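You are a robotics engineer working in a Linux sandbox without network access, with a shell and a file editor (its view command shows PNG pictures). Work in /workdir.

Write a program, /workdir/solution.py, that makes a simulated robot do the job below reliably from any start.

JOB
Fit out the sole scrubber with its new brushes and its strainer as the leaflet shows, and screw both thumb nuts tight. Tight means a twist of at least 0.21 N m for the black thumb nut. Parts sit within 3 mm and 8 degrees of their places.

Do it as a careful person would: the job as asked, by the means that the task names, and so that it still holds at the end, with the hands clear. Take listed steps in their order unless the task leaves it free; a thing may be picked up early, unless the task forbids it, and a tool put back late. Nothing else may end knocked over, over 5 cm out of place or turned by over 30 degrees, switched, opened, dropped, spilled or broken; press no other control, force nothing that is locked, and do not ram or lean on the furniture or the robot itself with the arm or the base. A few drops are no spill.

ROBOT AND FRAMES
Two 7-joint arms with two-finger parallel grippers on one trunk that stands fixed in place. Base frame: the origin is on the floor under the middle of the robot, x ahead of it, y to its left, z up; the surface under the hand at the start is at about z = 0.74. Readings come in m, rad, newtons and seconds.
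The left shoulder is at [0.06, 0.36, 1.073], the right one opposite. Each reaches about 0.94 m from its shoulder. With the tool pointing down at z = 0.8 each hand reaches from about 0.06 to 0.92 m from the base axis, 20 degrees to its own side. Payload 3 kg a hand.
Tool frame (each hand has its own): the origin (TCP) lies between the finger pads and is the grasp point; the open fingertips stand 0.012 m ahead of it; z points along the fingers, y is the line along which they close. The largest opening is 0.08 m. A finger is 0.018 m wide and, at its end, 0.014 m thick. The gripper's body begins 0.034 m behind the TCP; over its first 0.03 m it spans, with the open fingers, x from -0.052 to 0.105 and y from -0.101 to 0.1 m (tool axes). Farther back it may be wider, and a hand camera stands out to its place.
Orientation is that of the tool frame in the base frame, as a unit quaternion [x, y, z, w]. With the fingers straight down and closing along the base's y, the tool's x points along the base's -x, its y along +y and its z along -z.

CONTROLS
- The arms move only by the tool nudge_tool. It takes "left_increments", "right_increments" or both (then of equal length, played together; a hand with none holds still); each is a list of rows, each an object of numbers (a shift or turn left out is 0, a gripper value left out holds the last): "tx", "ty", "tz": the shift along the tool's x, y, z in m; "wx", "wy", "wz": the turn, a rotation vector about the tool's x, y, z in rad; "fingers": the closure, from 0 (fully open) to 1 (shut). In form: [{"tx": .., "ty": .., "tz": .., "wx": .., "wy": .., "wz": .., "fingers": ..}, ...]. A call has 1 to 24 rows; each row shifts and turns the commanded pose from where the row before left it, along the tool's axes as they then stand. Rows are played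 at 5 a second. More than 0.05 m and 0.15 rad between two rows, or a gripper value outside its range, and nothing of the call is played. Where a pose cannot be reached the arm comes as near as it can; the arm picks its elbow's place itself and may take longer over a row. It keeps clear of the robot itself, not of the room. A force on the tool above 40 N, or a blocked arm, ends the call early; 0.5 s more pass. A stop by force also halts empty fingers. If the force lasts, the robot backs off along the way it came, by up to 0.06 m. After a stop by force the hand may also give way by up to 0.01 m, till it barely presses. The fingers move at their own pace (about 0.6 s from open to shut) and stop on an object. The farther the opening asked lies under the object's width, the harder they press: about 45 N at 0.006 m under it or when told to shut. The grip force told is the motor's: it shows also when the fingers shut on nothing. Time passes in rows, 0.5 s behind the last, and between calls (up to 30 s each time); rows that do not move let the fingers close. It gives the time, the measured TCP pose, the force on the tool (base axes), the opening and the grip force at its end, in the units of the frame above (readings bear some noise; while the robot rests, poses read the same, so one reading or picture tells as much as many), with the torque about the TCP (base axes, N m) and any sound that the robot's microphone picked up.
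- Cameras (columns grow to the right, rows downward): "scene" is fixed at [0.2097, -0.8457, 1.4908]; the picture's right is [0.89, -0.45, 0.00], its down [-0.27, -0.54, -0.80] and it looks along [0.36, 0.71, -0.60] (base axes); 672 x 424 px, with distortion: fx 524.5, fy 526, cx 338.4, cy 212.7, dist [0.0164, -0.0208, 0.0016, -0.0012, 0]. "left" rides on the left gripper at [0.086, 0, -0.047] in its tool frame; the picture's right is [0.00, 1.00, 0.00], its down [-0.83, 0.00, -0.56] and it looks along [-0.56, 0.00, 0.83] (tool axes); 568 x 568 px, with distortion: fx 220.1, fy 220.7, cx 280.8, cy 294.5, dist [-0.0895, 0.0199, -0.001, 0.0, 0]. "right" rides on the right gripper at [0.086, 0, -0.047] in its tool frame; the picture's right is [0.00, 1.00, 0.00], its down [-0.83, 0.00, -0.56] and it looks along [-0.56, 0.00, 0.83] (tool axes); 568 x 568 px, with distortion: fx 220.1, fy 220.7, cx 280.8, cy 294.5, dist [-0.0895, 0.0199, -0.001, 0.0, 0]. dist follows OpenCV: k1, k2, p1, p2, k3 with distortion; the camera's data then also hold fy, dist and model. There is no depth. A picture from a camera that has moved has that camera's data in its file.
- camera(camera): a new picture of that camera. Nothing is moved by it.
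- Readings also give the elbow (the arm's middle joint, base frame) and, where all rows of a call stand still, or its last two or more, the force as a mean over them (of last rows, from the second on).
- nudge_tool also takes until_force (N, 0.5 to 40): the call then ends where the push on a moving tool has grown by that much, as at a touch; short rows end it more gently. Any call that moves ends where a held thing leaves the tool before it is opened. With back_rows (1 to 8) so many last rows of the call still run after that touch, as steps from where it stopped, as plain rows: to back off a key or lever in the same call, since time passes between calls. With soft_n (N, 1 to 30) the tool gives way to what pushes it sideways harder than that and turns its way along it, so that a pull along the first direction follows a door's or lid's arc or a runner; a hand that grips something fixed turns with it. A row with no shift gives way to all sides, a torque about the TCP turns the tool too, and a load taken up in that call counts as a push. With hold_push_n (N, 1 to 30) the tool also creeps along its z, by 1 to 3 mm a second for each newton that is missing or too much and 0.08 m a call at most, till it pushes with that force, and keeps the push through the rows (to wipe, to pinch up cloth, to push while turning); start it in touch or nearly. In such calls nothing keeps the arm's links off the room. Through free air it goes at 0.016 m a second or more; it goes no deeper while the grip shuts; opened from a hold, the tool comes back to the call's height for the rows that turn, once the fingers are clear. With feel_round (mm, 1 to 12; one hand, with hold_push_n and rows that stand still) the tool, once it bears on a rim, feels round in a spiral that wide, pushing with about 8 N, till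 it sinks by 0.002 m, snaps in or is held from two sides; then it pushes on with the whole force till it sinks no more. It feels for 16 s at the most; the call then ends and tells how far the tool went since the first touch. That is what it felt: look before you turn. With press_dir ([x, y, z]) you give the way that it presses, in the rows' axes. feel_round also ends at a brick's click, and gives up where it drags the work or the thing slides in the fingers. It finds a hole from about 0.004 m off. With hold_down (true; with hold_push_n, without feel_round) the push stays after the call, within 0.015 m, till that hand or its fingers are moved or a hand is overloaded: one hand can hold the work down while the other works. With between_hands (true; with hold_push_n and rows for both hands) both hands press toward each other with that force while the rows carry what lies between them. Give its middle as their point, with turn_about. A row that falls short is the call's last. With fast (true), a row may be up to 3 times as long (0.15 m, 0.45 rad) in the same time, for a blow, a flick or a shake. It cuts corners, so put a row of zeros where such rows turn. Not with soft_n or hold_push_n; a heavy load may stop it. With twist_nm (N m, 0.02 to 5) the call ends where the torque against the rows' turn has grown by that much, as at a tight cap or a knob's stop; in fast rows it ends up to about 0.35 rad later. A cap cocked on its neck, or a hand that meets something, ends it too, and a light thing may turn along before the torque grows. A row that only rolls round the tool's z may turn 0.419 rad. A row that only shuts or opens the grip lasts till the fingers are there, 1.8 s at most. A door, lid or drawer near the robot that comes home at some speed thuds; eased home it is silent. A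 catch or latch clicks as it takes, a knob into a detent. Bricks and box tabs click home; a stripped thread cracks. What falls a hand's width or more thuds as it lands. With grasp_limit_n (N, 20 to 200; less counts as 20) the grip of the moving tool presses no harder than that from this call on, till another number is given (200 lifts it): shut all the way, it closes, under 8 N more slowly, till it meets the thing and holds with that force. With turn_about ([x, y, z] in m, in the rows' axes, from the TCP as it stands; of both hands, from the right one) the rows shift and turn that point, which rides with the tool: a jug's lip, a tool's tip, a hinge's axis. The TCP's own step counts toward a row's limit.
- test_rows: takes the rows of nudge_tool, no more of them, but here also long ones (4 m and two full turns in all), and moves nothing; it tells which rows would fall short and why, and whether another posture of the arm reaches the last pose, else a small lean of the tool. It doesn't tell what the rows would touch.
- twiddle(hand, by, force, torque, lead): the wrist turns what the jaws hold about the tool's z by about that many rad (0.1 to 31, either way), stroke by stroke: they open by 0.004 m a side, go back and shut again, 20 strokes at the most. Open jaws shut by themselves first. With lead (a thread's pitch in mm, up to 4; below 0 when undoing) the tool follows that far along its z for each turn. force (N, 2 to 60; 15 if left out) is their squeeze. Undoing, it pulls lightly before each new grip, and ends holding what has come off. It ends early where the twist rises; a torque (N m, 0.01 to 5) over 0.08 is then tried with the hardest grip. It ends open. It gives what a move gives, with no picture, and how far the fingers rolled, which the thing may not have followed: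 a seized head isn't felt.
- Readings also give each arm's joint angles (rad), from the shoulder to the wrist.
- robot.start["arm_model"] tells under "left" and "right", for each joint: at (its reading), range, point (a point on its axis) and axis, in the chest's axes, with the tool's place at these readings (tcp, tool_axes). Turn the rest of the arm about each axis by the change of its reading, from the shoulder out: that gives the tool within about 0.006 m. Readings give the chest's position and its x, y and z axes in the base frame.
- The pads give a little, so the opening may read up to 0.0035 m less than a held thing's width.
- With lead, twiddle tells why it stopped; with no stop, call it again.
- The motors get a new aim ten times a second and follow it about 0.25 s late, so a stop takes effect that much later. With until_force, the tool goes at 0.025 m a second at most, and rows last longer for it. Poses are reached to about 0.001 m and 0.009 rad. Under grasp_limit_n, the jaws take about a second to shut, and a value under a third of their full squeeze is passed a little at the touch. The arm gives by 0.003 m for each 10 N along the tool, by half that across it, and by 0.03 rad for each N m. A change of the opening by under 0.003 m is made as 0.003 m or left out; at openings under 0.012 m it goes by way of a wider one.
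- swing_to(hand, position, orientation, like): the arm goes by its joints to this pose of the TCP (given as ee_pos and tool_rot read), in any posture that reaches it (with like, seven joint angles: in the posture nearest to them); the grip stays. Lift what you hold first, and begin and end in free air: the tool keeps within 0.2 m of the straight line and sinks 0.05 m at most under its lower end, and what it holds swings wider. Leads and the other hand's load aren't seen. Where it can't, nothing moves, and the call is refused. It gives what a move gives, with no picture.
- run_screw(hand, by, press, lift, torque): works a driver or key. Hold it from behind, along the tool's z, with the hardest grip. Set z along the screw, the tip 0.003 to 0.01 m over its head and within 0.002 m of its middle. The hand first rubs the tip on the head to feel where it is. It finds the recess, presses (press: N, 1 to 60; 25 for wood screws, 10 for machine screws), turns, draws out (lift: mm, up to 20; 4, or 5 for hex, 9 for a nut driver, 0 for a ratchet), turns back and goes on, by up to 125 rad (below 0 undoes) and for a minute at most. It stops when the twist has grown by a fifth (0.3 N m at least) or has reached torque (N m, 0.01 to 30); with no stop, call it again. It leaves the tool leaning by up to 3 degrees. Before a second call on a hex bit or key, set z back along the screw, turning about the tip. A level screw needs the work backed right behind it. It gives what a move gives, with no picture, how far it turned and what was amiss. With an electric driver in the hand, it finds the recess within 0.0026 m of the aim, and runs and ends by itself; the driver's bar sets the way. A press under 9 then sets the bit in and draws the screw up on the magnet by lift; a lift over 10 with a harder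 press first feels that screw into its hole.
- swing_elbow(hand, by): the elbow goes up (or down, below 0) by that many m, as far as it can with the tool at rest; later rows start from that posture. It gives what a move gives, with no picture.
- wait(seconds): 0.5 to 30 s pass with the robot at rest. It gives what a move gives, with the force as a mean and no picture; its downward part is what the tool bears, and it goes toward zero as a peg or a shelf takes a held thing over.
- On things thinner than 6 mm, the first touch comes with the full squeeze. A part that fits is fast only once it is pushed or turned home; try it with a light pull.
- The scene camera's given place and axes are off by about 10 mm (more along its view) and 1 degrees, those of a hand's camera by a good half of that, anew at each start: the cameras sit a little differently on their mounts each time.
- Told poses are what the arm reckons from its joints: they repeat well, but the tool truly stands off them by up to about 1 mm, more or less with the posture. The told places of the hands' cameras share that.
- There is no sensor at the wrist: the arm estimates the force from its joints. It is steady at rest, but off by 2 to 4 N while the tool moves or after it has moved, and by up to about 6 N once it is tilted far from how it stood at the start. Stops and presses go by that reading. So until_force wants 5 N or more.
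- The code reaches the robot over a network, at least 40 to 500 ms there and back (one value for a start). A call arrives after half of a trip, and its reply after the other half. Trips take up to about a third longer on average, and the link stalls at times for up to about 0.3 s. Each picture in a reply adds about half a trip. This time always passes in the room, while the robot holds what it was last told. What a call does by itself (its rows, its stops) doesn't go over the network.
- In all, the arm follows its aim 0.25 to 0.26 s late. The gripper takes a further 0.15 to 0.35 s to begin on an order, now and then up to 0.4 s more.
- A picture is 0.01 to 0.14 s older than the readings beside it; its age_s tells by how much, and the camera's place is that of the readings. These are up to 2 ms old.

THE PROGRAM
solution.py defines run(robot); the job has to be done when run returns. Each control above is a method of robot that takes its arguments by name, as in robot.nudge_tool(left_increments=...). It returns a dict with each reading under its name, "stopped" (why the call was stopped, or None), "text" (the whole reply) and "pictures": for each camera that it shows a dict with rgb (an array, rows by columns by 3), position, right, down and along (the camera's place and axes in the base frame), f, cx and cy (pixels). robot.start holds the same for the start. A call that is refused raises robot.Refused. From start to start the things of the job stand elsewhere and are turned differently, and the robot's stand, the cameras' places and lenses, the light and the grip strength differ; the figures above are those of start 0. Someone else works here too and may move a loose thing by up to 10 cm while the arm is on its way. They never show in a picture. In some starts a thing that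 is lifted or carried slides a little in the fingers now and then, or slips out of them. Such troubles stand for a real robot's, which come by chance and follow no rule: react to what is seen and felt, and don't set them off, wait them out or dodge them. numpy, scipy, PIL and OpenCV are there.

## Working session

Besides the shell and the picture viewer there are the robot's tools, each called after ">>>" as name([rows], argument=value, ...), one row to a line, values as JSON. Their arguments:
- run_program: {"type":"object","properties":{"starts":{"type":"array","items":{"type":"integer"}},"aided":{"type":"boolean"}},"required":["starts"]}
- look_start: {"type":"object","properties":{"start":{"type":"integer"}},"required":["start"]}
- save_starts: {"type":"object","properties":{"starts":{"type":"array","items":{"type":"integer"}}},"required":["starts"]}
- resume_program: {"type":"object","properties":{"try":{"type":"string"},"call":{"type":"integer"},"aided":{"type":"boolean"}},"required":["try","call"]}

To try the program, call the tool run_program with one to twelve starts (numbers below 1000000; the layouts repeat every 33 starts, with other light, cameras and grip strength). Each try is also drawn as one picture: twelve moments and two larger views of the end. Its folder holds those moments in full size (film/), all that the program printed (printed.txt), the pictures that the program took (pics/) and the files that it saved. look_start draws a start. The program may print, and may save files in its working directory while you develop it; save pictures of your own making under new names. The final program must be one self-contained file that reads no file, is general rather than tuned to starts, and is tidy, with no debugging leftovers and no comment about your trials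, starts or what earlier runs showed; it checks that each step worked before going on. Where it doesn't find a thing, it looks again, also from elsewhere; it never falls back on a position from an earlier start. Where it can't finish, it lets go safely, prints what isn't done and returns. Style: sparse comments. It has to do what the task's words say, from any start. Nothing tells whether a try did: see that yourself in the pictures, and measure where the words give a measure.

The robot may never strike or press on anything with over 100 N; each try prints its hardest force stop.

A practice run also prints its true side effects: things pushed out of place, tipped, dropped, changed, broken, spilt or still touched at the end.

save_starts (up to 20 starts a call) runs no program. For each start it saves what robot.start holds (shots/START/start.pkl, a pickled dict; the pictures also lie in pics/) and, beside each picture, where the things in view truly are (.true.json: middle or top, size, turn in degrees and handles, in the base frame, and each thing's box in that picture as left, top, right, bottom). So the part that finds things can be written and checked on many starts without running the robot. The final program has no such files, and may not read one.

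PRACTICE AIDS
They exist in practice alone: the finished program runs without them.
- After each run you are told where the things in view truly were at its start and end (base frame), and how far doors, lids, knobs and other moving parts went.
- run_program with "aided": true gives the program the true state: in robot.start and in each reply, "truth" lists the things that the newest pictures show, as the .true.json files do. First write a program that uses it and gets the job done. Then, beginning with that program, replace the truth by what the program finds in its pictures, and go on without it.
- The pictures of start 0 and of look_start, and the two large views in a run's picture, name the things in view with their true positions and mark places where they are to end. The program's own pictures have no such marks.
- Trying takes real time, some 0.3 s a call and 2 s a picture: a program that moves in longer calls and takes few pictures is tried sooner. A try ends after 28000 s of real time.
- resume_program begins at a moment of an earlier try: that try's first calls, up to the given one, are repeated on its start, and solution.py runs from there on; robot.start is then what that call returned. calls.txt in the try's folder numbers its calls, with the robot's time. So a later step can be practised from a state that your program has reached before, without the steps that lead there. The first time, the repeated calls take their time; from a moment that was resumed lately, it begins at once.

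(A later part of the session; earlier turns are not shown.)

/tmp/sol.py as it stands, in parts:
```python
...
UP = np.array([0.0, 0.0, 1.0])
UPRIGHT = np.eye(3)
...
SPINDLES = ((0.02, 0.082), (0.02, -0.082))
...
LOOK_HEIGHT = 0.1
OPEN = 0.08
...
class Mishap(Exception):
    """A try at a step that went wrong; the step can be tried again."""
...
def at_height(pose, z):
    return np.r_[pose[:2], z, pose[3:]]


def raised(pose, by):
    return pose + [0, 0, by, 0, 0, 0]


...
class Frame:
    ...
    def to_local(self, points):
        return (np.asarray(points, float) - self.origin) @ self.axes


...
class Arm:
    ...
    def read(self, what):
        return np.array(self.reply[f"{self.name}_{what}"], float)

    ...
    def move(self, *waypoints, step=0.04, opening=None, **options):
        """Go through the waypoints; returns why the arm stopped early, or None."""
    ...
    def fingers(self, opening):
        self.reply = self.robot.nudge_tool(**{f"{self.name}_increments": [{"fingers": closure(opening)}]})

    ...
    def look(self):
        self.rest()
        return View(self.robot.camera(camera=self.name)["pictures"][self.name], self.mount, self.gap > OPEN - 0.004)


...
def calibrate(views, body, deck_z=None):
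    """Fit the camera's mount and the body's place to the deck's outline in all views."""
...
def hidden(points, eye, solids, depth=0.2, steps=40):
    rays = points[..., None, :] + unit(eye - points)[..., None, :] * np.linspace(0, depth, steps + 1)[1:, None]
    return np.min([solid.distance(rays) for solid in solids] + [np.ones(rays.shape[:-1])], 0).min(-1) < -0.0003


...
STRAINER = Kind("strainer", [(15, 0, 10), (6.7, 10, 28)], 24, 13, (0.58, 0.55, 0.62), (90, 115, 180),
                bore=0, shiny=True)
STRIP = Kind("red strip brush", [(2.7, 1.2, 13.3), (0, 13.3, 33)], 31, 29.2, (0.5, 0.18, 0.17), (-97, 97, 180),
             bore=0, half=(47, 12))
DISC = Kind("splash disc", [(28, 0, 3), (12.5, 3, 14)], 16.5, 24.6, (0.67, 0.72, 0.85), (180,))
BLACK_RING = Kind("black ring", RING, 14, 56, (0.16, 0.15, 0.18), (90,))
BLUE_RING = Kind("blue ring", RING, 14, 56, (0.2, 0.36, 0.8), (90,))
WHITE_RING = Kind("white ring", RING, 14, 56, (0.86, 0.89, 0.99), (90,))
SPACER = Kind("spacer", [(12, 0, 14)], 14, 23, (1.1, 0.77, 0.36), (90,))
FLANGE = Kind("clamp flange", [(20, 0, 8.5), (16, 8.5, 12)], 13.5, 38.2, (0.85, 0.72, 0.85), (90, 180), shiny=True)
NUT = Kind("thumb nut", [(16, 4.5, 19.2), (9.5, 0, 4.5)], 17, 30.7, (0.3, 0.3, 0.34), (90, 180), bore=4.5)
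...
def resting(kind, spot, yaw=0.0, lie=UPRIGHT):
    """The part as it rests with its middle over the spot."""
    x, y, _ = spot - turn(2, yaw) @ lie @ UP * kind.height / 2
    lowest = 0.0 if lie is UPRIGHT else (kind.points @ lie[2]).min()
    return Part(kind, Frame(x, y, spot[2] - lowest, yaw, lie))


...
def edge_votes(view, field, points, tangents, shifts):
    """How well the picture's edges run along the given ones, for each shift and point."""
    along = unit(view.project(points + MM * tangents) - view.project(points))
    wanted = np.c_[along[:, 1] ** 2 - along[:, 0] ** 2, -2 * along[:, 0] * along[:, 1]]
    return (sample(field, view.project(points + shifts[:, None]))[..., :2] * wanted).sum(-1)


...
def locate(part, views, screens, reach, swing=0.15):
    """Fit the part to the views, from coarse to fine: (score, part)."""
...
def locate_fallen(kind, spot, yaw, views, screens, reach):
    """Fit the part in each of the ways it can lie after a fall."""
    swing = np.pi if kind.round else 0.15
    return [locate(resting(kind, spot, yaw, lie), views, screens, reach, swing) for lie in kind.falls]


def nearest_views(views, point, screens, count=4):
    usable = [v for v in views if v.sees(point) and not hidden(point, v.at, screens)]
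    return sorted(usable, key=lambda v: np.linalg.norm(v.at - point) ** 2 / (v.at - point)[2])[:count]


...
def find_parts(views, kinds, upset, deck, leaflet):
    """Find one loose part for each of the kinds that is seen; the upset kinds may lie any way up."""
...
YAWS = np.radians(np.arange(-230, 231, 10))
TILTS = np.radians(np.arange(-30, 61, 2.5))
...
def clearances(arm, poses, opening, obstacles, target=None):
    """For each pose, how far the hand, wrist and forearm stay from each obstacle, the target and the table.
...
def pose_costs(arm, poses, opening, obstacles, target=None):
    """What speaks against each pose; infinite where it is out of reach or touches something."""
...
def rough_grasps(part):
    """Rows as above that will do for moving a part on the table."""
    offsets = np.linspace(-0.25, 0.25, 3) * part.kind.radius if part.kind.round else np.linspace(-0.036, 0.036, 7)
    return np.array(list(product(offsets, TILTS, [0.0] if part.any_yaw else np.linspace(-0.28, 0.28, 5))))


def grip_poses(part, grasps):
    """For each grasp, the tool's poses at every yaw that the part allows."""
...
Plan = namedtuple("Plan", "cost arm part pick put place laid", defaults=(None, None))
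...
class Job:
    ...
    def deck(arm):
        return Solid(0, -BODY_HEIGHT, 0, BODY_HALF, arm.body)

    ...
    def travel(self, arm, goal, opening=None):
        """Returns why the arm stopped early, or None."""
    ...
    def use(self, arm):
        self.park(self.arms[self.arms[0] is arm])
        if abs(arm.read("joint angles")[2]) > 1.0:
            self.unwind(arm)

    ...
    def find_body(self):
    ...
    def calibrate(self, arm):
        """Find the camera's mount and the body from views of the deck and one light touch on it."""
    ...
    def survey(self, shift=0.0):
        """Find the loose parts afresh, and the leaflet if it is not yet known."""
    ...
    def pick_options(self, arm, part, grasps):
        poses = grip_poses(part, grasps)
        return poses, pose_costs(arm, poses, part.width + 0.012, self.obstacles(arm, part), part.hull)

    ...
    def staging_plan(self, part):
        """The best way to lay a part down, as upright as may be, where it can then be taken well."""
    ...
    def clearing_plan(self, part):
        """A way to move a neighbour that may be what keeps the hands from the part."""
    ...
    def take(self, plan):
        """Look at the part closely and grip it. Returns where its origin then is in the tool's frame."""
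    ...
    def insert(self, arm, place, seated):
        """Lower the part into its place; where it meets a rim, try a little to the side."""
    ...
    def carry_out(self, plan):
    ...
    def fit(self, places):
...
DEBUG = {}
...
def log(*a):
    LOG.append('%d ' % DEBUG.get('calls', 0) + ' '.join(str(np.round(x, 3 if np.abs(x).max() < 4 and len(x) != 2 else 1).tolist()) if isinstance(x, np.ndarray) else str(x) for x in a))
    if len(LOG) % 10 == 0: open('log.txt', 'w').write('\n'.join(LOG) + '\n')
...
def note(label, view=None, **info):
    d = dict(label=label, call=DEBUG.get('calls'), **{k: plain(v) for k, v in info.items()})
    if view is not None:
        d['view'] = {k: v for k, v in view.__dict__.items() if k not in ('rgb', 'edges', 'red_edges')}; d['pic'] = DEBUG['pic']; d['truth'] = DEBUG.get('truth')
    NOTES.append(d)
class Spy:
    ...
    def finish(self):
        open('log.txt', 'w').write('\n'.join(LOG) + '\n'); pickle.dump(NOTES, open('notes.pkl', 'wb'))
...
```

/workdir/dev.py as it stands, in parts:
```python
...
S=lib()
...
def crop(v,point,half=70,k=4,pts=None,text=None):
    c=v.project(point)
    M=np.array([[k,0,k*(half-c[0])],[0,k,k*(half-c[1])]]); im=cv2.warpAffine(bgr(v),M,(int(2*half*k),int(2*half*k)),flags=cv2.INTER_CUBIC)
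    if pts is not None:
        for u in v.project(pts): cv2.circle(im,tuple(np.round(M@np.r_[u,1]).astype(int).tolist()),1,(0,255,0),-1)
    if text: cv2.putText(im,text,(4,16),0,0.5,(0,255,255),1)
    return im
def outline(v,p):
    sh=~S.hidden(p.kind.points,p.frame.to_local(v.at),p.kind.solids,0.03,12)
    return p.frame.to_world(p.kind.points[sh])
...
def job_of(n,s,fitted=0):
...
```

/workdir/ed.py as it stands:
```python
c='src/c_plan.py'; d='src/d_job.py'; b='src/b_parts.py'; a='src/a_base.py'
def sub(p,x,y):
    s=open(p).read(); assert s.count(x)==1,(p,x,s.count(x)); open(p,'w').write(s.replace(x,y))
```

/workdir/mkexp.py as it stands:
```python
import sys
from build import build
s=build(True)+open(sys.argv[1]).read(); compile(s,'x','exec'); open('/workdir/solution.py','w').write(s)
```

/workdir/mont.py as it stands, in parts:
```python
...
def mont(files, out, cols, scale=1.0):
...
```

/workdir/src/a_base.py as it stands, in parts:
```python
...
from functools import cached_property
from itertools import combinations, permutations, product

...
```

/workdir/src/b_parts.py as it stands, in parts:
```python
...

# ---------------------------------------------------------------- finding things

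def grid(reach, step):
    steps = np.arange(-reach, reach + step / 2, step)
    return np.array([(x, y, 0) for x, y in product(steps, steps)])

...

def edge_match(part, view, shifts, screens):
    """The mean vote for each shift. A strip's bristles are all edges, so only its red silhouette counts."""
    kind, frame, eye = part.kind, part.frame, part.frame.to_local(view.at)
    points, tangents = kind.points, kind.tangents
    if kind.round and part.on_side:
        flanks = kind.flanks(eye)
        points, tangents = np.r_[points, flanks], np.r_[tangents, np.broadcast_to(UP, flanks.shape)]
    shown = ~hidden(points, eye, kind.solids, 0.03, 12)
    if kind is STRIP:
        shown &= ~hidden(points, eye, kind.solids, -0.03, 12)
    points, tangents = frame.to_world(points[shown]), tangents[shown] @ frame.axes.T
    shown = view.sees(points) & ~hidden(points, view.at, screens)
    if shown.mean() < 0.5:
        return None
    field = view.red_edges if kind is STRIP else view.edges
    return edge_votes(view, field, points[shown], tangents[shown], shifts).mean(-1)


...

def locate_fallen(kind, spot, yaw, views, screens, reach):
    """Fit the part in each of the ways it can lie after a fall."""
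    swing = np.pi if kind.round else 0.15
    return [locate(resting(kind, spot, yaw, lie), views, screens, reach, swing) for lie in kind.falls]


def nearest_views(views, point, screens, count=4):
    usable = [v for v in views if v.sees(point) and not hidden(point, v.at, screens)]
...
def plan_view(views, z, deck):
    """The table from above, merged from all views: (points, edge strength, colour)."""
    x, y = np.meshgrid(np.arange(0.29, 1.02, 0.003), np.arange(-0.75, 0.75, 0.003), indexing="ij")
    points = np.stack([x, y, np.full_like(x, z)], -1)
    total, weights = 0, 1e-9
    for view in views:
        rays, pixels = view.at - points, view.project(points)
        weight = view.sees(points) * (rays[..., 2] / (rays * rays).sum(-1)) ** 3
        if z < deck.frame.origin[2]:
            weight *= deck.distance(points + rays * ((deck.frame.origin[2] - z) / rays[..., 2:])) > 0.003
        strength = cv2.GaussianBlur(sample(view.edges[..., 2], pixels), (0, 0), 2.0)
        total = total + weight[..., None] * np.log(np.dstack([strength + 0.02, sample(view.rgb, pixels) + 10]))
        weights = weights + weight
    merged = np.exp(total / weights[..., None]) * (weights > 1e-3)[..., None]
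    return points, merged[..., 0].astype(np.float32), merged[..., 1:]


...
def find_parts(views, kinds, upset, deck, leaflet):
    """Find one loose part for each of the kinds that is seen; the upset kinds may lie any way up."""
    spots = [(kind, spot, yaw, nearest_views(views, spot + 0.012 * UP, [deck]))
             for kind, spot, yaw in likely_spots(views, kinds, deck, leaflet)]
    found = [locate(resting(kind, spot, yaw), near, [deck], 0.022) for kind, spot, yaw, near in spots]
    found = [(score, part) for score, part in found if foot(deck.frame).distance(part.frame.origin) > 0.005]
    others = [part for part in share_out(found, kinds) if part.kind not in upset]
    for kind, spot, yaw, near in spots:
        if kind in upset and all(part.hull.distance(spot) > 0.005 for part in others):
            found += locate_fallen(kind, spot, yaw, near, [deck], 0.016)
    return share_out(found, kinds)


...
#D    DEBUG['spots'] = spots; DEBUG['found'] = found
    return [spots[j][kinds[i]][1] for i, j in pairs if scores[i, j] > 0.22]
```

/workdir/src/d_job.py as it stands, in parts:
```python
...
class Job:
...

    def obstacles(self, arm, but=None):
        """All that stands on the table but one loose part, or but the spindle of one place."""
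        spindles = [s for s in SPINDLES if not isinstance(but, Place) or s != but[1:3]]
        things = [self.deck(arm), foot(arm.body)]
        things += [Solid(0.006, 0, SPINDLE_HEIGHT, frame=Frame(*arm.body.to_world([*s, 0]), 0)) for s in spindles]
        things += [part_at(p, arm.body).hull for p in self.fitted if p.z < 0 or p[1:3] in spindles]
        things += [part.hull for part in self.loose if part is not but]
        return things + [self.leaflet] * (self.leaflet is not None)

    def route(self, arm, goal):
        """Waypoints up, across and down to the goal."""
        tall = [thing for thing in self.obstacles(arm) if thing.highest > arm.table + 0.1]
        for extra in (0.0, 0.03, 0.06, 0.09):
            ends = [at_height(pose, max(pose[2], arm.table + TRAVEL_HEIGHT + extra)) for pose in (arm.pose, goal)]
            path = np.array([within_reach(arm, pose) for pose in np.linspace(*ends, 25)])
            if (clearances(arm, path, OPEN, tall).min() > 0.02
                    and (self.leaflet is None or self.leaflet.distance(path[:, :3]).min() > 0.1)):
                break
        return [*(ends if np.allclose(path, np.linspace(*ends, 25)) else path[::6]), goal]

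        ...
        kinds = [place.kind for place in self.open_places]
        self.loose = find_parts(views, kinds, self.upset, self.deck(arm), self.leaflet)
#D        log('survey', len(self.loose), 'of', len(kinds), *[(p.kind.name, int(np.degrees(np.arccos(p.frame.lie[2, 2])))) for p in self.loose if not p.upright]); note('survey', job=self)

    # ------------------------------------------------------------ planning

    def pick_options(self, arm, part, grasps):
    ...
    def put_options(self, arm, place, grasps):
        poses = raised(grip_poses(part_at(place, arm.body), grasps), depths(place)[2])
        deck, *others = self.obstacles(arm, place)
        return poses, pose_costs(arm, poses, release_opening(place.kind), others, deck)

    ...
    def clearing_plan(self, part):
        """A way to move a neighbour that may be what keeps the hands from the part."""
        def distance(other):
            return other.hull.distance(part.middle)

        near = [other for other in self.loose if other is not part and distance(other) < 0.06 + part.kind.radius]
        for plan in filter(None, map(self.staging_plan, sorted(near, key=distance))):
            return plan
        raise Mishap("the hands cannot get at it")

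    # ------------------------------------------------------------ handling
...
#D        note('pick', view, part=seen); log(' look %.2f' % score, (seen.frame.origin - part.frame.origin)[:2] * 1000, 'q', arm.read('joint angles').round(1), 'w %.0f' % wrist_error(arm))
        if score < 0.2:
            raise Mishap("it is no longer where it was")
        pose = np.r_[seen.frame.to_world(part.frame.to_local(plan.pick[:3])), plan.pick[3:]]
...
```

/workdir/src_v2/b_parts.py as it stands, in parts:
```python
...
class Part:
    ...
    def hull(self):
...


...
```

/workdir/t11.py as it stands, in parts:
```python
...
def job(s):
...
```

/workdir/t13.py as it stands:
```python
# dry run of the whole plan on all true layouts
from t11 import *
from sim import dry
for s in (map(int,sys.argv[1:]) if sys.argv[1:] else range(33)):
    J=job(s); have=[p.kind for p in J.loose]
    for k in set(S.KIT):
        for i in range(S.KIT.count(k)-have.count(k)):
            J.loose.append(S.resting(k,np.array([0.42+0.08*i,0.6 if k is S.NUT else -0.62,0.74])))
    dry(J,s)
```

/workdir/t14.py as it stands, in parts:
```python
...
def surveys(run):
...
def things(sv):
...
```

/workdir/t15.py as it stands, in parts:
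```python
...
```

View /workdir/v/a.png

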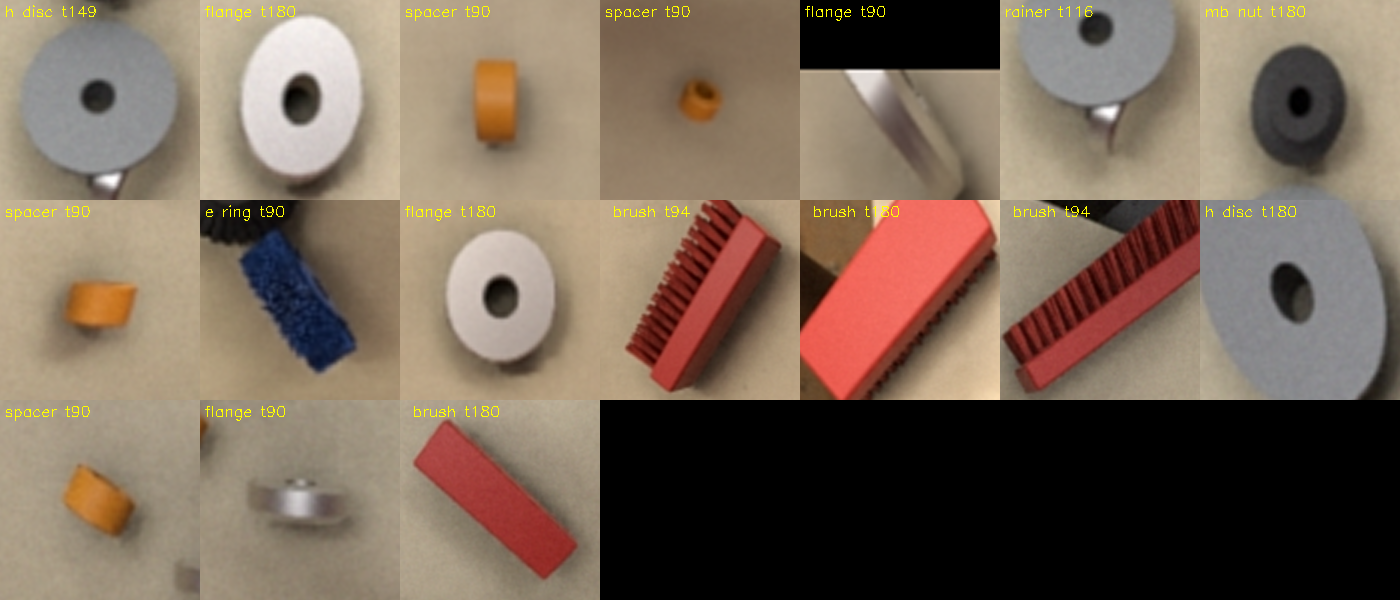

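```bash
cd /workdir && cat > /tmp/q.py <<'E'
import sys; sys.path.insert(0,'/workdir')
from t14 import *
ims=[]
for run in ('017_start0','017_start4','018_start4','018_start15','018_start29'):
    for sv,n in surveys(run)[1:]:
        J=job_of(n,int(run.split('start')[1])); T=things(sv); deck=J.deck(J.arms[1])
        for p in J.loose:
            if not p.upright and not any(np.hypot(*(p.middle-t['centre'])[:2])<0.015 for t in T):
                V=S.nearest_views([m.v for m in sv],p.middle,[deck]); s=S.locate(p,V,[deck],0.002)[0]
                ims.append(crop(V[0],p.middle,50,2,outline(V[0],p),'%s %.2f n%d %.2f,%.2f'%(p.kind.name[:5],s,len(V),*p.middle[:2])))
mont(ims,'v/a.png',7)
E
python /tmp/q.py
```

```text
Traceback (most recent call last):
  File "/tmp/q.py", line 10, in <module>
    ims.append(crop(V[0],p.middle,50,2,outline(V[0],p),'%s %.2f n%d %.2f,%.2f'%(p.kind.name[:5],s,len(V),*p.middle[:2])))
                    ~^^^
IndexError: list index out of range
```

View /workdir/v/a.png

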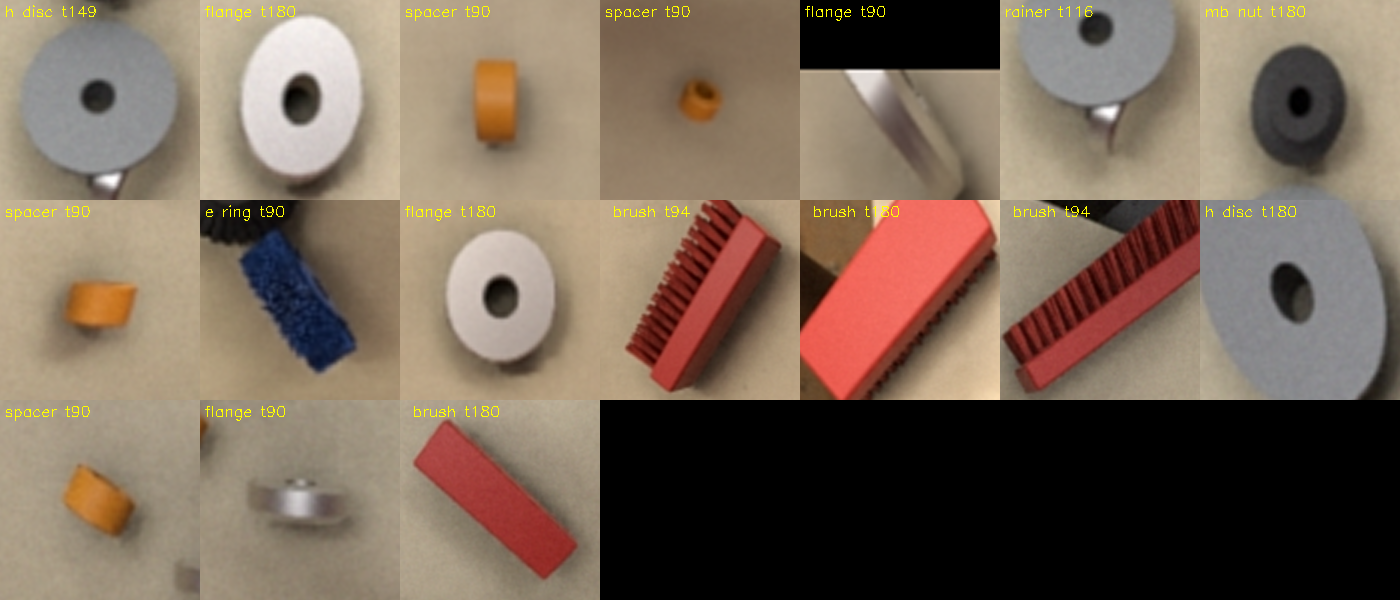

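```bash
cd /workdir && sed -i 's/V=S.nearest_views(\[m.v for m in sv\],p.middle,\[deck\]);/V=S.nearest_views([m.v for m in sv],np.r_[p.middle[:2],0.752],[deck]) or sorted([m.v for m in sv],key=lambda v:np.linalg.norm(v.at-p.middle))[:2];/' /tmp/q.py && python /tmp/q.py
```

```text
(no output)
```

View /workdir/v/a.png

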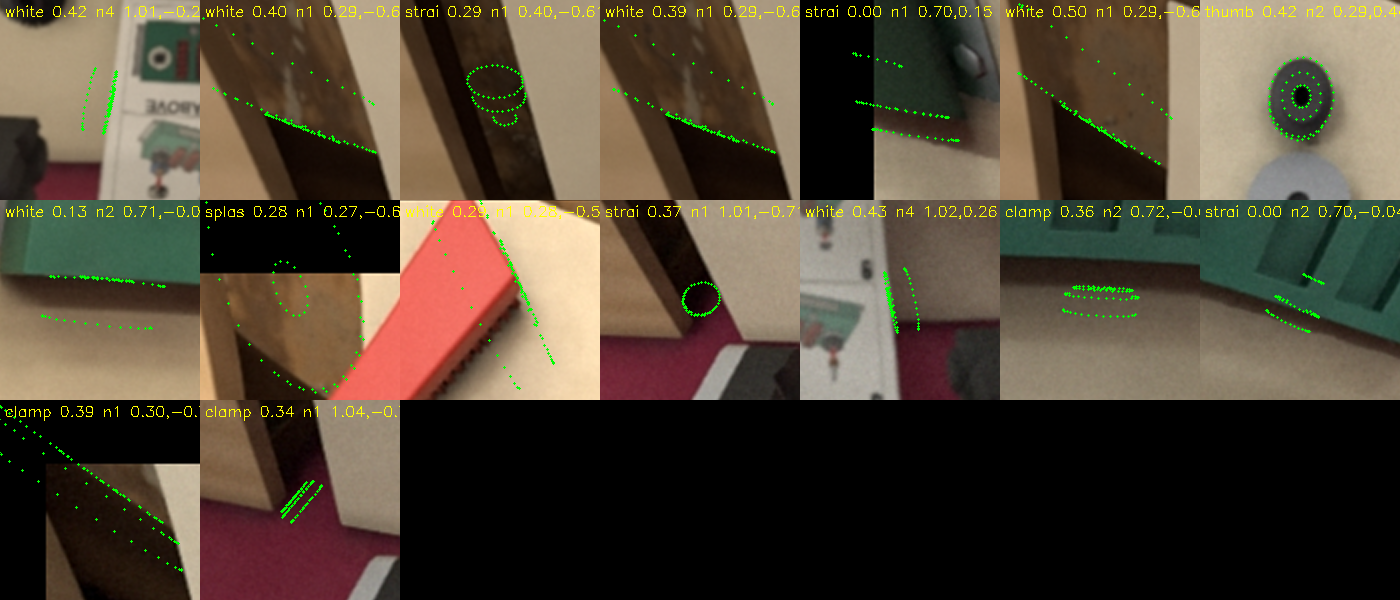

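```bash
cd /workdir && python - <<'E'
from ed import *
sub(b,'''    kind, frame, eye = part.kind, part.frame, part.frame.to_local(view.at)
    points, tangents = kind.points, kind.tangents
    if kind.round and part.on_side:
        flanks = kind.flanks(eye)
        points, tangents = np.r_[points, flanks], np.r_[tangents, np.broadcast_to(UP, flanks.shape)]
    shown = ~hidden(points, eye, kind.solids, 0.03, 12)
''','''    kind, frame, eye = part.kind, part.frame, part.frame.to_local(view.at)
    shown = ~hidden(points, eye, kind.solids, 0.03, 12)
''')
sub(b,'''def edge_match(part, view, shifts, screens):
    """The mean vote for each shift. A strip's bristles are all edges, so only its red silhouette counts."""
''','''def mean_vote(part, view, points, tangents, shifts, screens):
    """A strip's bristles are all edges, so only its red silhouette counts."""
''')
sub(b,'''    if shown.mean() < 0.5:
        return None
    field = view.red_edges if kind is STRIP else view.edges
    return edge_votes(view, field, points[shown], tangents[shown], shifts).mean(-1)
''','''    if 2 * shown.sum() <= len(shown):
        return None
    field = view.red_edges if kind is STRIP else view.edges
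    return edge_votes(view, field, points[shown], tangents[shown], shifts).mean(-1)


def edge_match(part, view, shifts, screens):
    """The score for each shift, or None. Seen edge-on, rims match any straight line, so the flanks must too."""
    kind = part.kind
    rims = mean_vote(part, view, kind.points, kind.tangents, shifts, screens)
    if rims is None or not (kind.round and part.on_side):
        return rims
    points = kind.flanks(part.frame.to_local(view.at))
    flanks = mean_vote(part, view, points, np.broadcast_to(UP, points.shape), shifts, screens)
    return None if flanks is None else np.minimum(0.7 * rims + 0.3 * flanks, 0.3 * rims + 0.7 * flanks)
''')
E
sed -i 's/ims.append(crop.*/print(p.kind.name[:6],"%.2f"%S.locate(p,V,[deck],0.016,0.3)[0],end="; ")/; /^mont/d' /tmp/q.py; python /tmp/q.py; echo; python t15.py 018_start4 018_start15 018_start29 | grep -E "90:" | cut -c1-110
```

```text
white  0.25; white  0.35; strain 0.30; white  0.33; strain 0.00; white  0.41; thumb  0.42; white  0.00; splash 0.28; white  0.00; strain 0.22; white  0.19; clamp  0.00; strain 0.00; clamp  0.00; clamp  0.12; 
t4 e ring [0.537 0.288] t0 0:0.41 90:0.14 | 0:0.40 90:0.16 1s
t4 flange [0.429 0.482] t180 0:0.34 90:0.32 180:0.47 | 0:0.38 90:0.19 180:0.44 1s
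t4 spacer [ 0.298 -0.202] t90 0:0.27 90:0.42 | 0:0.25 90:0.44 0s
t4 spacer [ 0.927 -0.383] t90 0:0.28 90:0.51 | 0:0.25 90:0.50 1s
t4 e ring [ 0.464 -0.037] t0 0:0.35 90:0.12 | 0:0.36 90:0.12 1s
t4 flange [ 0.424 -0.309] t90 0:0.17 90:0.24 180:0.20 | 0:0.17 90:0.28 180:0.19 1s
t4 rainer [0.36  0.461] t116 0:0.10 90:0.13 115:0.22 180:0.13 | 0:0.00 90:0.10 115:0.13 180:0.00 0s
t4 mb nut [0.29  0.442] t180 0:0.55 90:0.29 180:0.51 !! | 0:0.38 90:0.19 180:0.42 0s
t4 spacer [0.491 0.611] t90 0:0.26 90:0.48 | 0:0.25 90:0.39 0s
15 e ring [0.418 0.169] t90 0:0.00 90:0.33 | 0:0.00 90:0.28 1s
15 e ring [0.594 0.245] t0 0:0.42 90:0.17 | 0:0.42 90:0.15 1s
15 flange [0.489 0.46 ] t180 0:0.31 90:0.19 180:0.45 | 0:0.31 90:0.17 180:0.45 1s
15 flange [ 0.497 -0.571] t0 0:0.53 90:0.21 180:0.43 | 0:0.55 90:0.22 180:0.44 0s
15 rainer [0.373 0.44 ] t0 0:0.39 90:0.22 115:0.27 180:0.21 | 0:0.44 90:0.22 115:0.28 180:0.22 1s
15 mb nut [0.635 0.532] t0 0:0.51 90:0.32 180:0.27 | 0:0.50 90:0.35 180:0.25 1s
29 e ring [0.512 0.223] t0 0:0.42 90:0.13 | 0:0.44 90:0.15 1s
29 spacer [ 0.527 -0.558] t90 0:0.22 90:0.47 | 0:0.30 90:0.28 !! 0s
29 e ring [ 0.745 -0.517] t0 0:0.44 90:0.14 | 0:0.40 90:0.18 1s
29 flange [ 0.542 -0.506] t90 0:0.14 90:0.31 180:0.17 | 0:0.14 90:0.21 180:0.18 1s
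```

```bash
cd /workdir && python - <<'E'
from ed import *
sub(b,"np.arange(0.29, 1.02, 0.003), np.arange(-0.75, 0.75, 0.003)","np.arange(0.28, 1.02, 0.003), np.arange(-0.675, 0.675, 0.003)")
sub(b,'''def locate_fallen(kind, spot, yaw, views, screens, reach):
    """Fit the part in each of the ways it can lie after a fall."""
    swing = np.pi if kind.round else 0.15
    return [locate(resting(kind, spot, yaw, lie), views, screens, reach, swing) for lie in kind.falls]
''','''def locate_fallen(kind, spot, yaw, views, screens, reach):
    """Fit the part in each of the ways it can lie after a fall, and return the best fit."""
    swing = np.pi if kind.round else 0.15
    fits = [locate(resting(kind, spot, yaw, lie), views, screens, reach, swing) for lie in (UPRIGHT, *kind.falls)]
#D    DEBUG['fits'] = fits
    return max(fits, key=lambda fit: fit[0])
''')
sub(b,"found += locate_fallen(kind, spot, yaw, near, [deck], 0.016)","found.append(locate_fallen(kind, spot, yaw, near, [deck], 0.016))")
sub(d,'''        self.loose = find_parts(views, kinds, self.upset, self.deck(arm), self.leaflet)
''','''        upset = [kind for kind in self.upset if kind in kinds]
        self.loose = find_parts(views, kinds + 3 * upset, upset, self.deck(arm), self.leaflet)
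        for kind in upset:
            fits = sorted((self.inspect(part) for part in self.loose if part.kind is kind), key=lambda fit: -fit[0])
            self.loose = [part for part in self.loose if part.kind is not kind]
            self.loose += [part for score, part in fits[:kinds.count(kind)] if score > LEAST_SCORE]
''')
sub(d,'''    # ------------------------------------------------------------ planning
''','''    def inspect(self, part):
        """Look closely and from two sides at a part that may have fallen: (score, the part as it lies)."""
        poses = np.array([(*part.middle + LOOK_HEIGHT * UP, yaw, tilt, 0) for yaw in YAWS for tilt in TILTS[::4]])
        costs, arm = min(((pose_costs(arm, poses, OPEN, self.obstacles(arm)), arm) for arm in self.arms),
                         key=lambda option: option[0].min())
        views = []
        while len(views) < 2 and np.isfinite(costs.min()):
            pose = poses[costs.argmin()]
            self.use(arm)
            self.travel(arm, pose, OPEN)
            views.append(arm.look())
#D            note('insp', views[-1], part=part, body=arm.body)
            costs[np.cos(poses[:, 3] - pose[3]) > 0.3] = np.inf
        spot = np.r_[part.middle[:2], arm.table]
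#D        r = locate_fallen(part.kind, spot, part.frame.yaw, views, [self.deck(arm)], 0.012); log(' inspect', part.kind.name, spot[:2] * 1000, len(views), *['%d:%.2f' % (np.degrees(np.arccos(p.frame.lie[2, 2])), s) for s, p in DEBUG['fits']], 'true', [t.get('tilt') for t in DEBUG.get('truth') or [] if np.hypot(*(spot - t['centre'])[:2]) < 0.015]); return r
        return locate_fallen(part.kind, spot, part.frame.yaw, views, [self.deck(arm)], 0.012)

    # ------------------------------------------------------------ planning
''')
sub(b,"if scores[i, j] > 0.22]","if scores[i, j] > LEAST_SCORE]")
sub(b,'''# ---------------------------------------------------------------- finding things
''','''# ---------------------------------------------------------------- finding things

LEAST_SCORE = 0.2

''')
sub(d,"        if score < 0.2:\n","        if score < LEAST_SCORE:\n")
# fixtures / clearing
sub(d,'''    def obstacles(self, arm, but=None):
        """All that stands on the table but one loose part, or but the spindle of one place."""
        spindles = [s for s in SPINDLES if not isinstance(but, Place) or s != but[1:3]]
''','''    def fixtures(self, arm, place=None):
        """The leaflet and the scrubber, deck first, but for the spindle of that place."""
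        spindles = [s for s in SPINDLES if place is None or s != place[1:3]]
''')
sub(d,'''        things += [part.hull for part in self.loose if part is not but]
        return things + [self.leaflet] * (self.leaflet is not None)
''','''        return things + [self.leaflet] * (self.leaflet is not None)

    def obstacles(self, arm, but=None):
        return self.fixtures(arm) + [part.hull for part in self.loose if part is not but]
''')
sub(d,"tall = [thing for thing in self.obstacles(arm) if","tall = [thing for thing in self.fixtures(arm) if")
sub(d,"deck, *others = self.obstacles(arm, place)","deck, *others = self.fixtures(arm, place)")
sub(d,'''        """A way to move a neighbour that may be what keeps the hands from the part."""
        def distance(other):
            return other.hull.distance(part.middle)

        near = [other for other in self.loose if other is not part and distance(other) < 0.06 + part.kind.radius]
        for plan in filter(None, map(self.staging_plan, sorted(near, key=distance))):
            return plan
        raise Mishap("the hands cannot get at it")
''','''        """A way to move one of the neighbours that keep the hands from the part."""
        poses, opening = grip_poses(part, rough_grasps(part)).reshape(-1, 6), part.width + 0.012
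        others = [other for other in self.loose if other is not part]
        for arm in self.arms:
            costs = pose_costs(arm, poses, opening, self.fixtures(arm), part.hull)
            room = clearances(arm, poses[[costs.argmin()]], opening, [other.hull for other in others])[0]
            if np.isfinite(costs.min()):
                for plan in filter(None, map(self.staging_plan, compress(others, room < 0.004))):
                    return plan
        raise Mishap("the hands cannot get at it")
''')
sub(a,"from itertools import combinations, permutations, product","from itertools import combinations, compress, permutations, product")
E
python t13.py 20 9
cat > /tmp/e1.py <<'E'

def run(robot):
    robot = Spy(robot); job = Job(robot)
    rng = np.random.default_rng(int(robot.start['left_ee_pos'][0] * 1e4))
    try:
        job.find_body()
        for arm in job.arms: job.calibrate(arm)
        job.survey()
        for kind in rng.permutation([NUT, FLANGE, DISC, STRIP, STRAINER, SPACER, (BLACK_RING, BLUE_RING, WHITE_RING)[rng.integers(3)]]):
            place = next(p for p in job.open_places if p.kind is kind)
            job.upset = {kind}
            try:
                part = [p for p in job.loose if p.kind is kind and p.upright][0]
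                opts = [(job.pick_options(a, part, np.array([[0, t, 0] for t in (-0.3, 0)])), a) for a in job.arms]
                (P, C), arm = min(opts, key=lambda o: (o[0][1] + [[0], [5]]).min())
                C = C + [[0], [5]]
                if not np.isfinite(C.min()): continue
                job.take(Plan(0, arm, part, P.reshape(-1, 6)[C.argmin()], None))
                arm.move(raised(arm.pose, 0.03), step=0.015)
                spots = np.c_[rng.uniform(0.42, 0.58, 300), arm.side * rng.uniform(0.33, 0.48, 300), np.full(300, arm.table)]
                spot = spots[np.min([o.distance(spots) for o in job.obstacles(arm, part)], 0).argmax()]
                pose = np.r_[spot + 0.24 * UP, 0, 0, 0]
                job.travel(arm, pose)
                low = pose + ([0, 0, -0.11, 0, 0, rng.choice([-1, 1]) * rng.uniform(1.0, 1.4)] if kind is STRIP else [0, 0, -0.12, 0, rng.uniform(1.1, 1.45), 0])
                arm.move(at_height(low, pose[2]), low)
                arm.fingers(OPEN); arm.move(at_height(low, pose[2]), pose)
                log('TIPPED', kind.name)
                for attempt in range(4):
                    job.survey(0.03 * (attempt % 3 - 1))
                    fallen = [p for p in job.loose if p.kind is kind and not p.upright]
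                    if not fallen: break
                    plan = job.staging_plan(fallen[0]) or job.clearing_plan(fallen[0])
                    log(plan.part.kind.name, plan.arm.name, '%.1f' % plan.cost, plan.pick, plan.put, 'STAGE')
                    try: job.carry_out(plan)
                    except Mishap as m: log(' MISHAP', m)
            except Mishap as m:
                log(' MISHAP', m); arm.move(raised(arm.pose, 0.1)); job.survey()
    except Exception:
        import traceback; print(traceback.format_exc()[-600:])
    robot.finish()
E
python mkexp.py /tmp/e1.py
```

```text
20 t8/1 FAIL blue ring [array([0.847, 0.032])]; STAGE thumb nut l c0 y10 t0 r0
9 t5/1 STAGE clamp flange r c18 y20 t-28 r0
```

>>> run_program(starts=[0,4,15,29], aided=true)

```text
start 0: the program ran to its end; ended at 1951 s after 957 calls; force stops 0; side effects: none; picture: runs/019_start0/film.png
truly, at the start (base frame, m): splash disc middle [0.475, 0.186, 0.747], turned -166.0 degrees; black brush ring middle [0.66, 0.307, 0.75], turned 39.0 degrees; orange spacer middle [0.575, 0.18, 0.747], turned 178.0 degrees; blue brush ring middle [0.654, 0.431, 0.75], turned -60.0 degrees; orange spacer middle [0.448, 0.437, 0.747], turned -149.0 degrees; white brush ring middle [0.536, 0.319, 0.75], turned -45.0 degrees; clamp flange middle [0.798, 0.481, 0.746], turned -14.0 degrees; red strip brush middle [0.8, 0.293, 0.757], turned 153.0 degrees; splash disc middle [0.652, -0.458, 0.747], turned 175.0 degrees; black brush ring middle [0.899, -0.299, 0.75], turned -53.0 degrees; orange spacer middle [0.517, -0.221, 0.747], turned -8.0 degrees; blue brush ring middle [0.897, -0.425, 0.75], turned 59.0 degrees; orange spacer middle [0.536, -0.366, 0.747],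 turned -37.0 degrees; white brush ring middle [0.746, -0.249, 0.75], turned 27.0 degrees; clamp flange middle [0.693, -0.332, 0.746], turned -138.0 degrees; red strip brush middle [0.794, -0.119, 0.757], turned 16.0 degrees
truly, at the end (base frame, m): splash disc middle [0.475, 0.186, 0.747], turned -166.0 degrees; black brush ring middle [0.66, 0.307, 0.75], turned 39.0 degrees; orange spacer middle [0.575, 0.18, 0.747], turned 178.0 degrees; blue brush ring middle [0.654, 0.431, 0.75], turned -60.0 degrees; orange spacer middle [0.447, 0.438, 0.747], turned -149.0 degrees; white brush ring middle [0.539, 0.318, 0.75], turned -44.0 degrees; clamp flange middle [0.559, 0.541, 0.746], turned 97.0 degrees; red strip brush middle [0.494, 0.409, 0.757], turned 91.0 degrees; splash disc middle [0.501, -0.409, 0.747], turned -12.0 degrees; black brush ring middle [0.899, -0.299, 0.75], turned -53.0 degrees; orange spacer middle [0.452, -0.433, 0.747], turned -12.0 degrees; blue brush ring middle [0.897, -0.425, 0.75], turned 59.0 degrees; orange spacer middle [0.536, -0.366, 0.747], turned -37.0 degrees; white brush ring middle [0.473, -0.342, 0.75], turned 143.0 degrees; clamp flange middle [0.693, -0.332, 0.746], turned -138.0 degrees; red strip brush middle [0.794, -0.119, 0.757], turned 16.0 degrees

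start 4: the program ran to its end; ended at 2066 s after 948 calls; force stops 0; side effects: none; picture: runs/019_start4/film.png
truly, at the start (base frame, m): splash disc middle [0.613, 0.389, 0.747], turned 78.0 degrees; black brush ring middle [0.463, 0.53, 0.75], turned 56.0 degrees; orange spacer middle [0.685, 0.306, 0.747], turned -121.0 degrees; blue brush ring middle [0.778, 0.156, 0.75], turned -138.0 degrees; orange spacer middle [0.618, 0.322, 0.747], turned 26.0 degrees; white brush ring middle [0.537, 0.288, 0.75], turned -142.0 degrees; clamp flange middle [0.605, 0.48, 0.746], turned 67.0 degrees; red strip brush middle [0.762, 0.292, 0.757], turned 148.0 degrees; splash disc middle [0.555, -0.304, 0.747], turned 97.0 degrees; black brush ring middle [0.666, -0.242, 0.75], turned -16.0 degrees; orange spacer middle [0.481, -0.274, 0.747], turned -44.0 degrees; blue brush ring middle [0.621, -0.464, 0.75], turned -72.0 degrees; orange spacer middle [0.747, -0.303, 0.747], turned 45.0 degrees; white brush ring middle [0.464, -0.037, 0.75], turned 26.0 degrees; clamp flange middle [0.744, -0.211, 0.746], turned 45.0 degrees; red strip brush middle [0.444, 0.09, 0.757], turned -175.0 degrees
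truly, at the end (base frame, m): splash disc middle [0.613, 0.389, 0.747], turned 78.0 degrees; black brush ring middle [0.463, 0.53, 0.75], turned 56.0 degrees; orange spacer middle [0.685, 0.306, 0.747], turned -121.0 degrees; blue brush ring middle [0.778, 0.156, 0.75], turned -138.0 degrees; orange spacer middle [0.618, 0.322, 0.747], turned 26.0 degrees; white brush ring middle [0.537, 0.288, 0.75], turned -142.0 degrees; clamp flange middle [0.417, 0.519, 0.759], turned 90.0 degrees; red strip brush middle [0.762, 0.292, 0.757], turned 148.0 degrees; splash disc middle [0.615, -0.328, 0.747], turned 24.0 degrees; black brush ring middle [0.666, -0.242, 0.75], turned -16.0 degrees; orange spacer middle [0.432, -0.446, 0.747], turned -92.0 degrees; blue brush ring middle [0.621, -0.464, 0.75], turned -72.0 degrees; orange spacer middle [0.747, -0.303, 0.747], turned 45.0 degrees; white brush ring middle [0.328, -0.33, 0.75], turned 5.0 degrees; clamp flange middle [0.744, -0.211, 0.746], turned 45.0 degrees; red strip brush middle [0.385, 0.37, 0.755], turned 39.0 degrees

start 15: the program ran to its end; ended at 1272 s after 545 calls; force stops 0; side effects: none; picture: runs/019_start15/film.png
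truly, at the start (base frame, m): splash disc middle [0.624, 0.251, 0.747], turned 8.0 degrees; black brush ring middle [0.481, 0.2, 0.75], turned 29.0 degrees; orange spacer middle [0.746, 0.131, 0.747], turned 74.0 degrees; blue brush ring middle [0.884, 0.404, 0.75], turned 53.0 degrees; orange spacer middle [0.509, 0.113, 0.747], turned -77.0 degrees; white brush ring middle [0.512, 0.312, 0.75], turned 7.0 degrees; clamp flange middle [0.711, 0.348, 0.746], turned 134.0 degrees; red strip brush middle [0.889, 0.494, 0.757], turned 82.0 degrees; splash disc middle [0.497, -0.107, 0.747], turned 63.0 degrees; black brush ring middle [0.859, -0.216, 0.75], turned 21.0 degrees; orange spacer middle [0.759, 0.053, 0.747], turned 160.0 degrees; blue brush ring middle [0.491, -0.273, 0.75], turned 54.0 degrees; orange spacer middle [0.616, -0.154, 0.747], turned -63.0 degrees; white brush ring middle [0.744, -0.198, 0.75], turned 104.0 degrees; clamp flange middle [0.663, -0.283, 0.746], turned 3.0 degrees; red strip brush middle [0.779, -0.068, 0.757], turned -63.0 degrees
truly, at the end (base frame, m): splash disc middle [0.624, 0.251, 0.747], turned 8.0 degrees; black brush ring middle [0.481, 0.2, 0.75], turned 29.0 degrees; orange spacer middle [0.746, 0.131, 0.747], turned 74.0 degrees; blue brush ring middle [0.884, 0.404, 0.75], turned 53.0 degrees; orange spacer middle [0.509, 0.113, 0.747], turned -77.0 degrees; white brush ring middle [0.512, 0.312, 0.75], turned 7.0 degrees; clamp flange middle [0.711, 0.348, 0.746], turned 134.0 degrees; red strip brush middle [0.367, 0.421, 0.757], turned -90.0 degrees; splash disc middle [0.47, -0.375, 0.747], turned 127.0 degrees; black brush ring middle [0.491, -0.477, 0.75], turned -9.0 degrees; orange spacer middle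 [0.759, 0.053, 0.747], turned 160.0 degrees; blue brush ring middle [0.491, -0.273, 0.75], turned 54.0 degrees; orange spacer middle [0.327, -0.242, 0.751], turned 100.0 degrees; white brush ring middle [0.744, -0.198, 0.75], turned 104.0 degrees; clamp flange middle [0.537, -0.39, 0.746], turned 14.0 degrees; red strip brush middle [0.779, -0.068, 0.757], turned -63.0 degrees

start 29: the program ran to its end; ended at 1525 s after 833 calls; force stops 0; side effects: scrubber nut0 on the floor; picture: runs/019_start29/film.png
truly, at the start (base frame, m): splash disc middle [0.371, 0.278, 0.747], turned -117.0 degrees; black brush ring middle [0.628, 0.347, 0.75], turned 177.0 degrees; orange spacer middle [0.781, 0.417, 0.747], turned 35.0 degrees; blue brush ring middle [0.635, 0.143, 0.75], turned -164.0 degrees; orange spacer middle [0.746, 0.181, 0.747], turned -60.0 degrees; white brush ring middle [0.656, 0.252, 0.75], turned -78.0 degrees; clamp flange middle [0.508, 0.201, 0.746], turned -151.0 degrees; red strip brush middle [0.405, 0.037, 0.757], turned 176.0 degrees; splash disc middle [0.517, -0.374, 0.747], turned 35.0 degrees; black brush ring middle [0.797, -0.421, 0.75], turned -107.0 degrees; orange spacer middle [0.626, -0.452, 0.747], turned -102.0 degrees; blue brush ring middle [0.423, -0.514, 0.75], turned -129.0 degrees; orange spacer middle [0.749, -0.278, 0.747], turned 102.0 degrees; white brush ring middle [0.745, -0.517, 0.75], turned 154.0 degrees; clamp flange middle [0.605, -0.264, 0.746], turned -166.0 degrees; red strip brush middle [0.68, -0.346, 0.757], turned 159.0 degrees
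truly, at the end (base frame, m): splash disc middle [0.393, 0.328, 0.747], turned -172.0 degrees; black brush ring middle [0.628, 0.347, 0.75], turned 177.0 degrees; orange spacer middle [0.781, 0.417, 0.747], turned 35.0 degrees; blue brush ring middle [0.518, 0.46, 0.75], turned -84.0 degrees; orange spacer middle [0.746, 0.181, 0.747], turned -60.0 degrees; white brush ring middle [0.656, 0.252, 0.75], turned -78.0 degrees; clamp flange middle [0.591, 0.298, 0.746], turned 64.0 degrees; red strip brush middle [0.351, -0.331, 0.755], turned -78.0 degrees; splash disc middle [0.517, -0.374, 0.747], turned 35.0 degrees; black brush ring middle [0.797, -0.421, 0.75], turned -107.0 degrees; orange spacer middle [0.567, -0.487, 0.747], turned -66.0 degrees; blue brush ring middle [0.423, -0.514, 0.75], turned -129.0 degrees; orange spacer middle [0.749, -0.278, 0.747], turned 102.0 degrees; white brush ring middle [0.745, -0.517, 0.75], turned 154.0 degrees; clamp flange middle [0.605, -0.264, 0.746], turned -166.0 degrees; red strip brush middle [0.68, -0.346, 0.757], turned 159.0 degrees
```

```bash
cd /workdir; cat > ev2.py <<'E'
import sys,re,glob
for run in sorted(sum([glob.glob(f'runs/{a}*') for a in sys.argv[1:]],[])):
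    print('==',run, open(run+'/printed.txt').read().strip()[-400:]); o=''
    for l in open(run+'/log.txt'):
        w=l.split()
        if w[1]=='TIPPED': print(o); o=w[0]+' '+w[-1]+':'
        elif w[1]=='inspect':
            tr=l.split('true')[1].strip(); sc=re.findall(r'(\d+):([\d.]+)',l); b=max(sc,key=lambda s:float(s[1]))
            if tr not in('[]','[0]') or (b[0]!='0' and float(b[1])>0.2) or (tr=='[]' and 0.2<float(b[1])<0.3): o+=' %s%s'%(tr,','.join(a+':'+c[1:] for a,c in sc))
        elif w[-1]=='STAGE':
            v=[float(x) for x in re.findall(r'-?\d+\.\d+',l)]; o+=' >%s%s t%.0f>t%.0f r%.0f'%(w[-15][0],w[-14],v[-8]*57.3,v[-2]*57.3,v[-1]*57.3)
        elif w[1]=='gap' and abs(float(w[2]))>2: o+=' gap'+w[2]
        elif w[1] in('MISHAP','STOP','DESCENT','TRAVEL','SHORT'): o+=' '+' '.join(w[1:7])
        elif w[1]=='survey': o+=' S%s/%s'%(w[2],w[4])
    print(o)
E
python ev2.py 019
```

```text
== runs/019_start0 
 S19/19
90 flange: [90]0:.15,89:.37,180:.15 SHORT [0.275, -0.235, 0.922, 0.172, 0.002, TRAVEL the arm fell short [0.275, SHORT [0.275, -0.236, 0.923, -1.223, -0.006, TRAVEL the arm fell short [0.275, SHORT [0.267, 0.248, 0.96, -0.174, 0.004, TRAVEL the arm fell short [0.267, SHORT [0.266, 0.249, 0.962, 1.218, 0.002, TRAVEL the arm fell short [0.266, S19/19 >l8.0 t48>t-25 r0 SHORT [0.282, -0.376, 0.983, -0.002, -0.0, TRAVEL the arm fell short [0.293, SHORT [0.283, -0.368, 0.983, -0.856, -0.004, TRAVEL the arm fell short [0.282, S19/19
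280 strainer: S19/19
338 brush: S19/19
404 disc: S18/19
461 spacer: [90]0:.30,89:.36 S18/19 >r1.8 t-20>t60 r0 [180]0:.63,89:.17 S18/19
624 nut: []0:.37,89:.23,180:.48 S17/19 >r64.4 t60>t-45 r0 DESCENT [0.5, -0.3, 6.8, -3.2, -4.8, MISHAP something is in the hand's []0:.35,89:.24,180:.47 S18/19 >r64.4 t60>t-45 r0 DESCENT [-0.4, 0.2, 6.8, -0.6, -0.5, MISHAP something is in the hand's []0:.38,89:.24,180:.48 S18/19 >r64.4 t60>t-45 r0 DESCENT [0.4, 0.3, 6.8, 4.3, -0.5, MISHAP something is in the hand's []0:.38,89:.23,180:.48 S18/19 >r64.4 t60>t-45 r0 DESCENT [0.7, -0.1, 6.9, 0.7, -2.1, MISHAP something is in the hand's
880 ring: [180]0:.43,89:.31 SHORT [0.284, -0.491, 0.869, 1.228, 0.006, SHORT [0.283, -0.328, 0.985, -0.006, -0.006, TRAVEL the arm fell short [0.28, SHORT [0.278, -0.33, 0.986, 0.468, 0.002, TRAVEL the arm fell short [0.278, S18/19
== runs/019_start15 
 S19/19
91 ring: S19/19 gap-30.7 MISHAP the fingers did not close S19/19
219 brush: [180]0:.26,97:.18,97:.21,180:.36 S19/19 >l49.1 t60>t-50 r0 SHORT [0.398, 0.42, 0.98, 0.114, -0.525, SHORT [0.428, 0.24, 0.986, -0.003, -0.334, S19/19
359 flange: S19/19
431 spacer: S18/19
502 disc: S17/19
== runs/019_start29 
 S19/19
90 ring: [180]0:.44,89:.07 S19/19
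154 spacer: [90]0:.29,89:.41 S19/19 >r2.7 t-12>t60 r0 [90]0:.28,89:.48 S19/19 >r1.9 t-20>t60 r0 S19/19
394 disc: S19/19
459 flange: S18/19
524 nut: S17/19
583 strainer: []0:.22,89:.33,115:.22,180:.19 S18/19 >l6.8 t-12>t60 r0 [0]0:.23,89:.14,115:.24,180:.20 S17/19
730 brush: [94]0:.20,97:.28,97:.41,180:.19 S18/19 MISHAP the hands cannot get at [94]0:.20,97:.30,97:.36,180:.17 S18/19
== runs/019_start4 
 S19/19
91 spacer: [90]0:.27,89:.36 S19/19 >r1.9 t-20>t60 r0 [180]0:.58,89:.21 S19/19
251 ring: S19/19
325 flange: S18/19
388 nut: []0:.29,89:.37,180:.18 S18/19 >r2.3 t-12>t65 r0 []0:.29,89:.45,180:.19 S18/19 >r3.6 t-23>t60 r0 S18/19
591 disc: [180]0:.27,180:.56 S18/19 >r59.9 t58>t-50 r0 gap-3.9 MISHAP the fingers did not close [180]0:.27,180:.59 S18/19 >r58.7 t60>t-50 r0 DESCENT [1.438, 0.1, 3.603, 0.751, -3.037, MISHAP something is in the hand's [180]0:.28,180:.57 S18/19 >r58.7 t60>t-50 r0 DESCENT [0.0, 0.6, 3.5, -3.0, -7.2, MISHAP something is in the hand's [180]0:.28,180:.57 S18/19 >r58.7 t60>t-50 r0 DESCENT [-0.262, 0.1, 3.603, 0.751, -3.037, MISHAP something is in the hand's
845 brush: [94]0:.26,97:.26,97:.42,180:.23 S18/19 MISHAP the hands cannot get at [94]0:.27,97:.24,97:.43,180:.23 S18/19
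```

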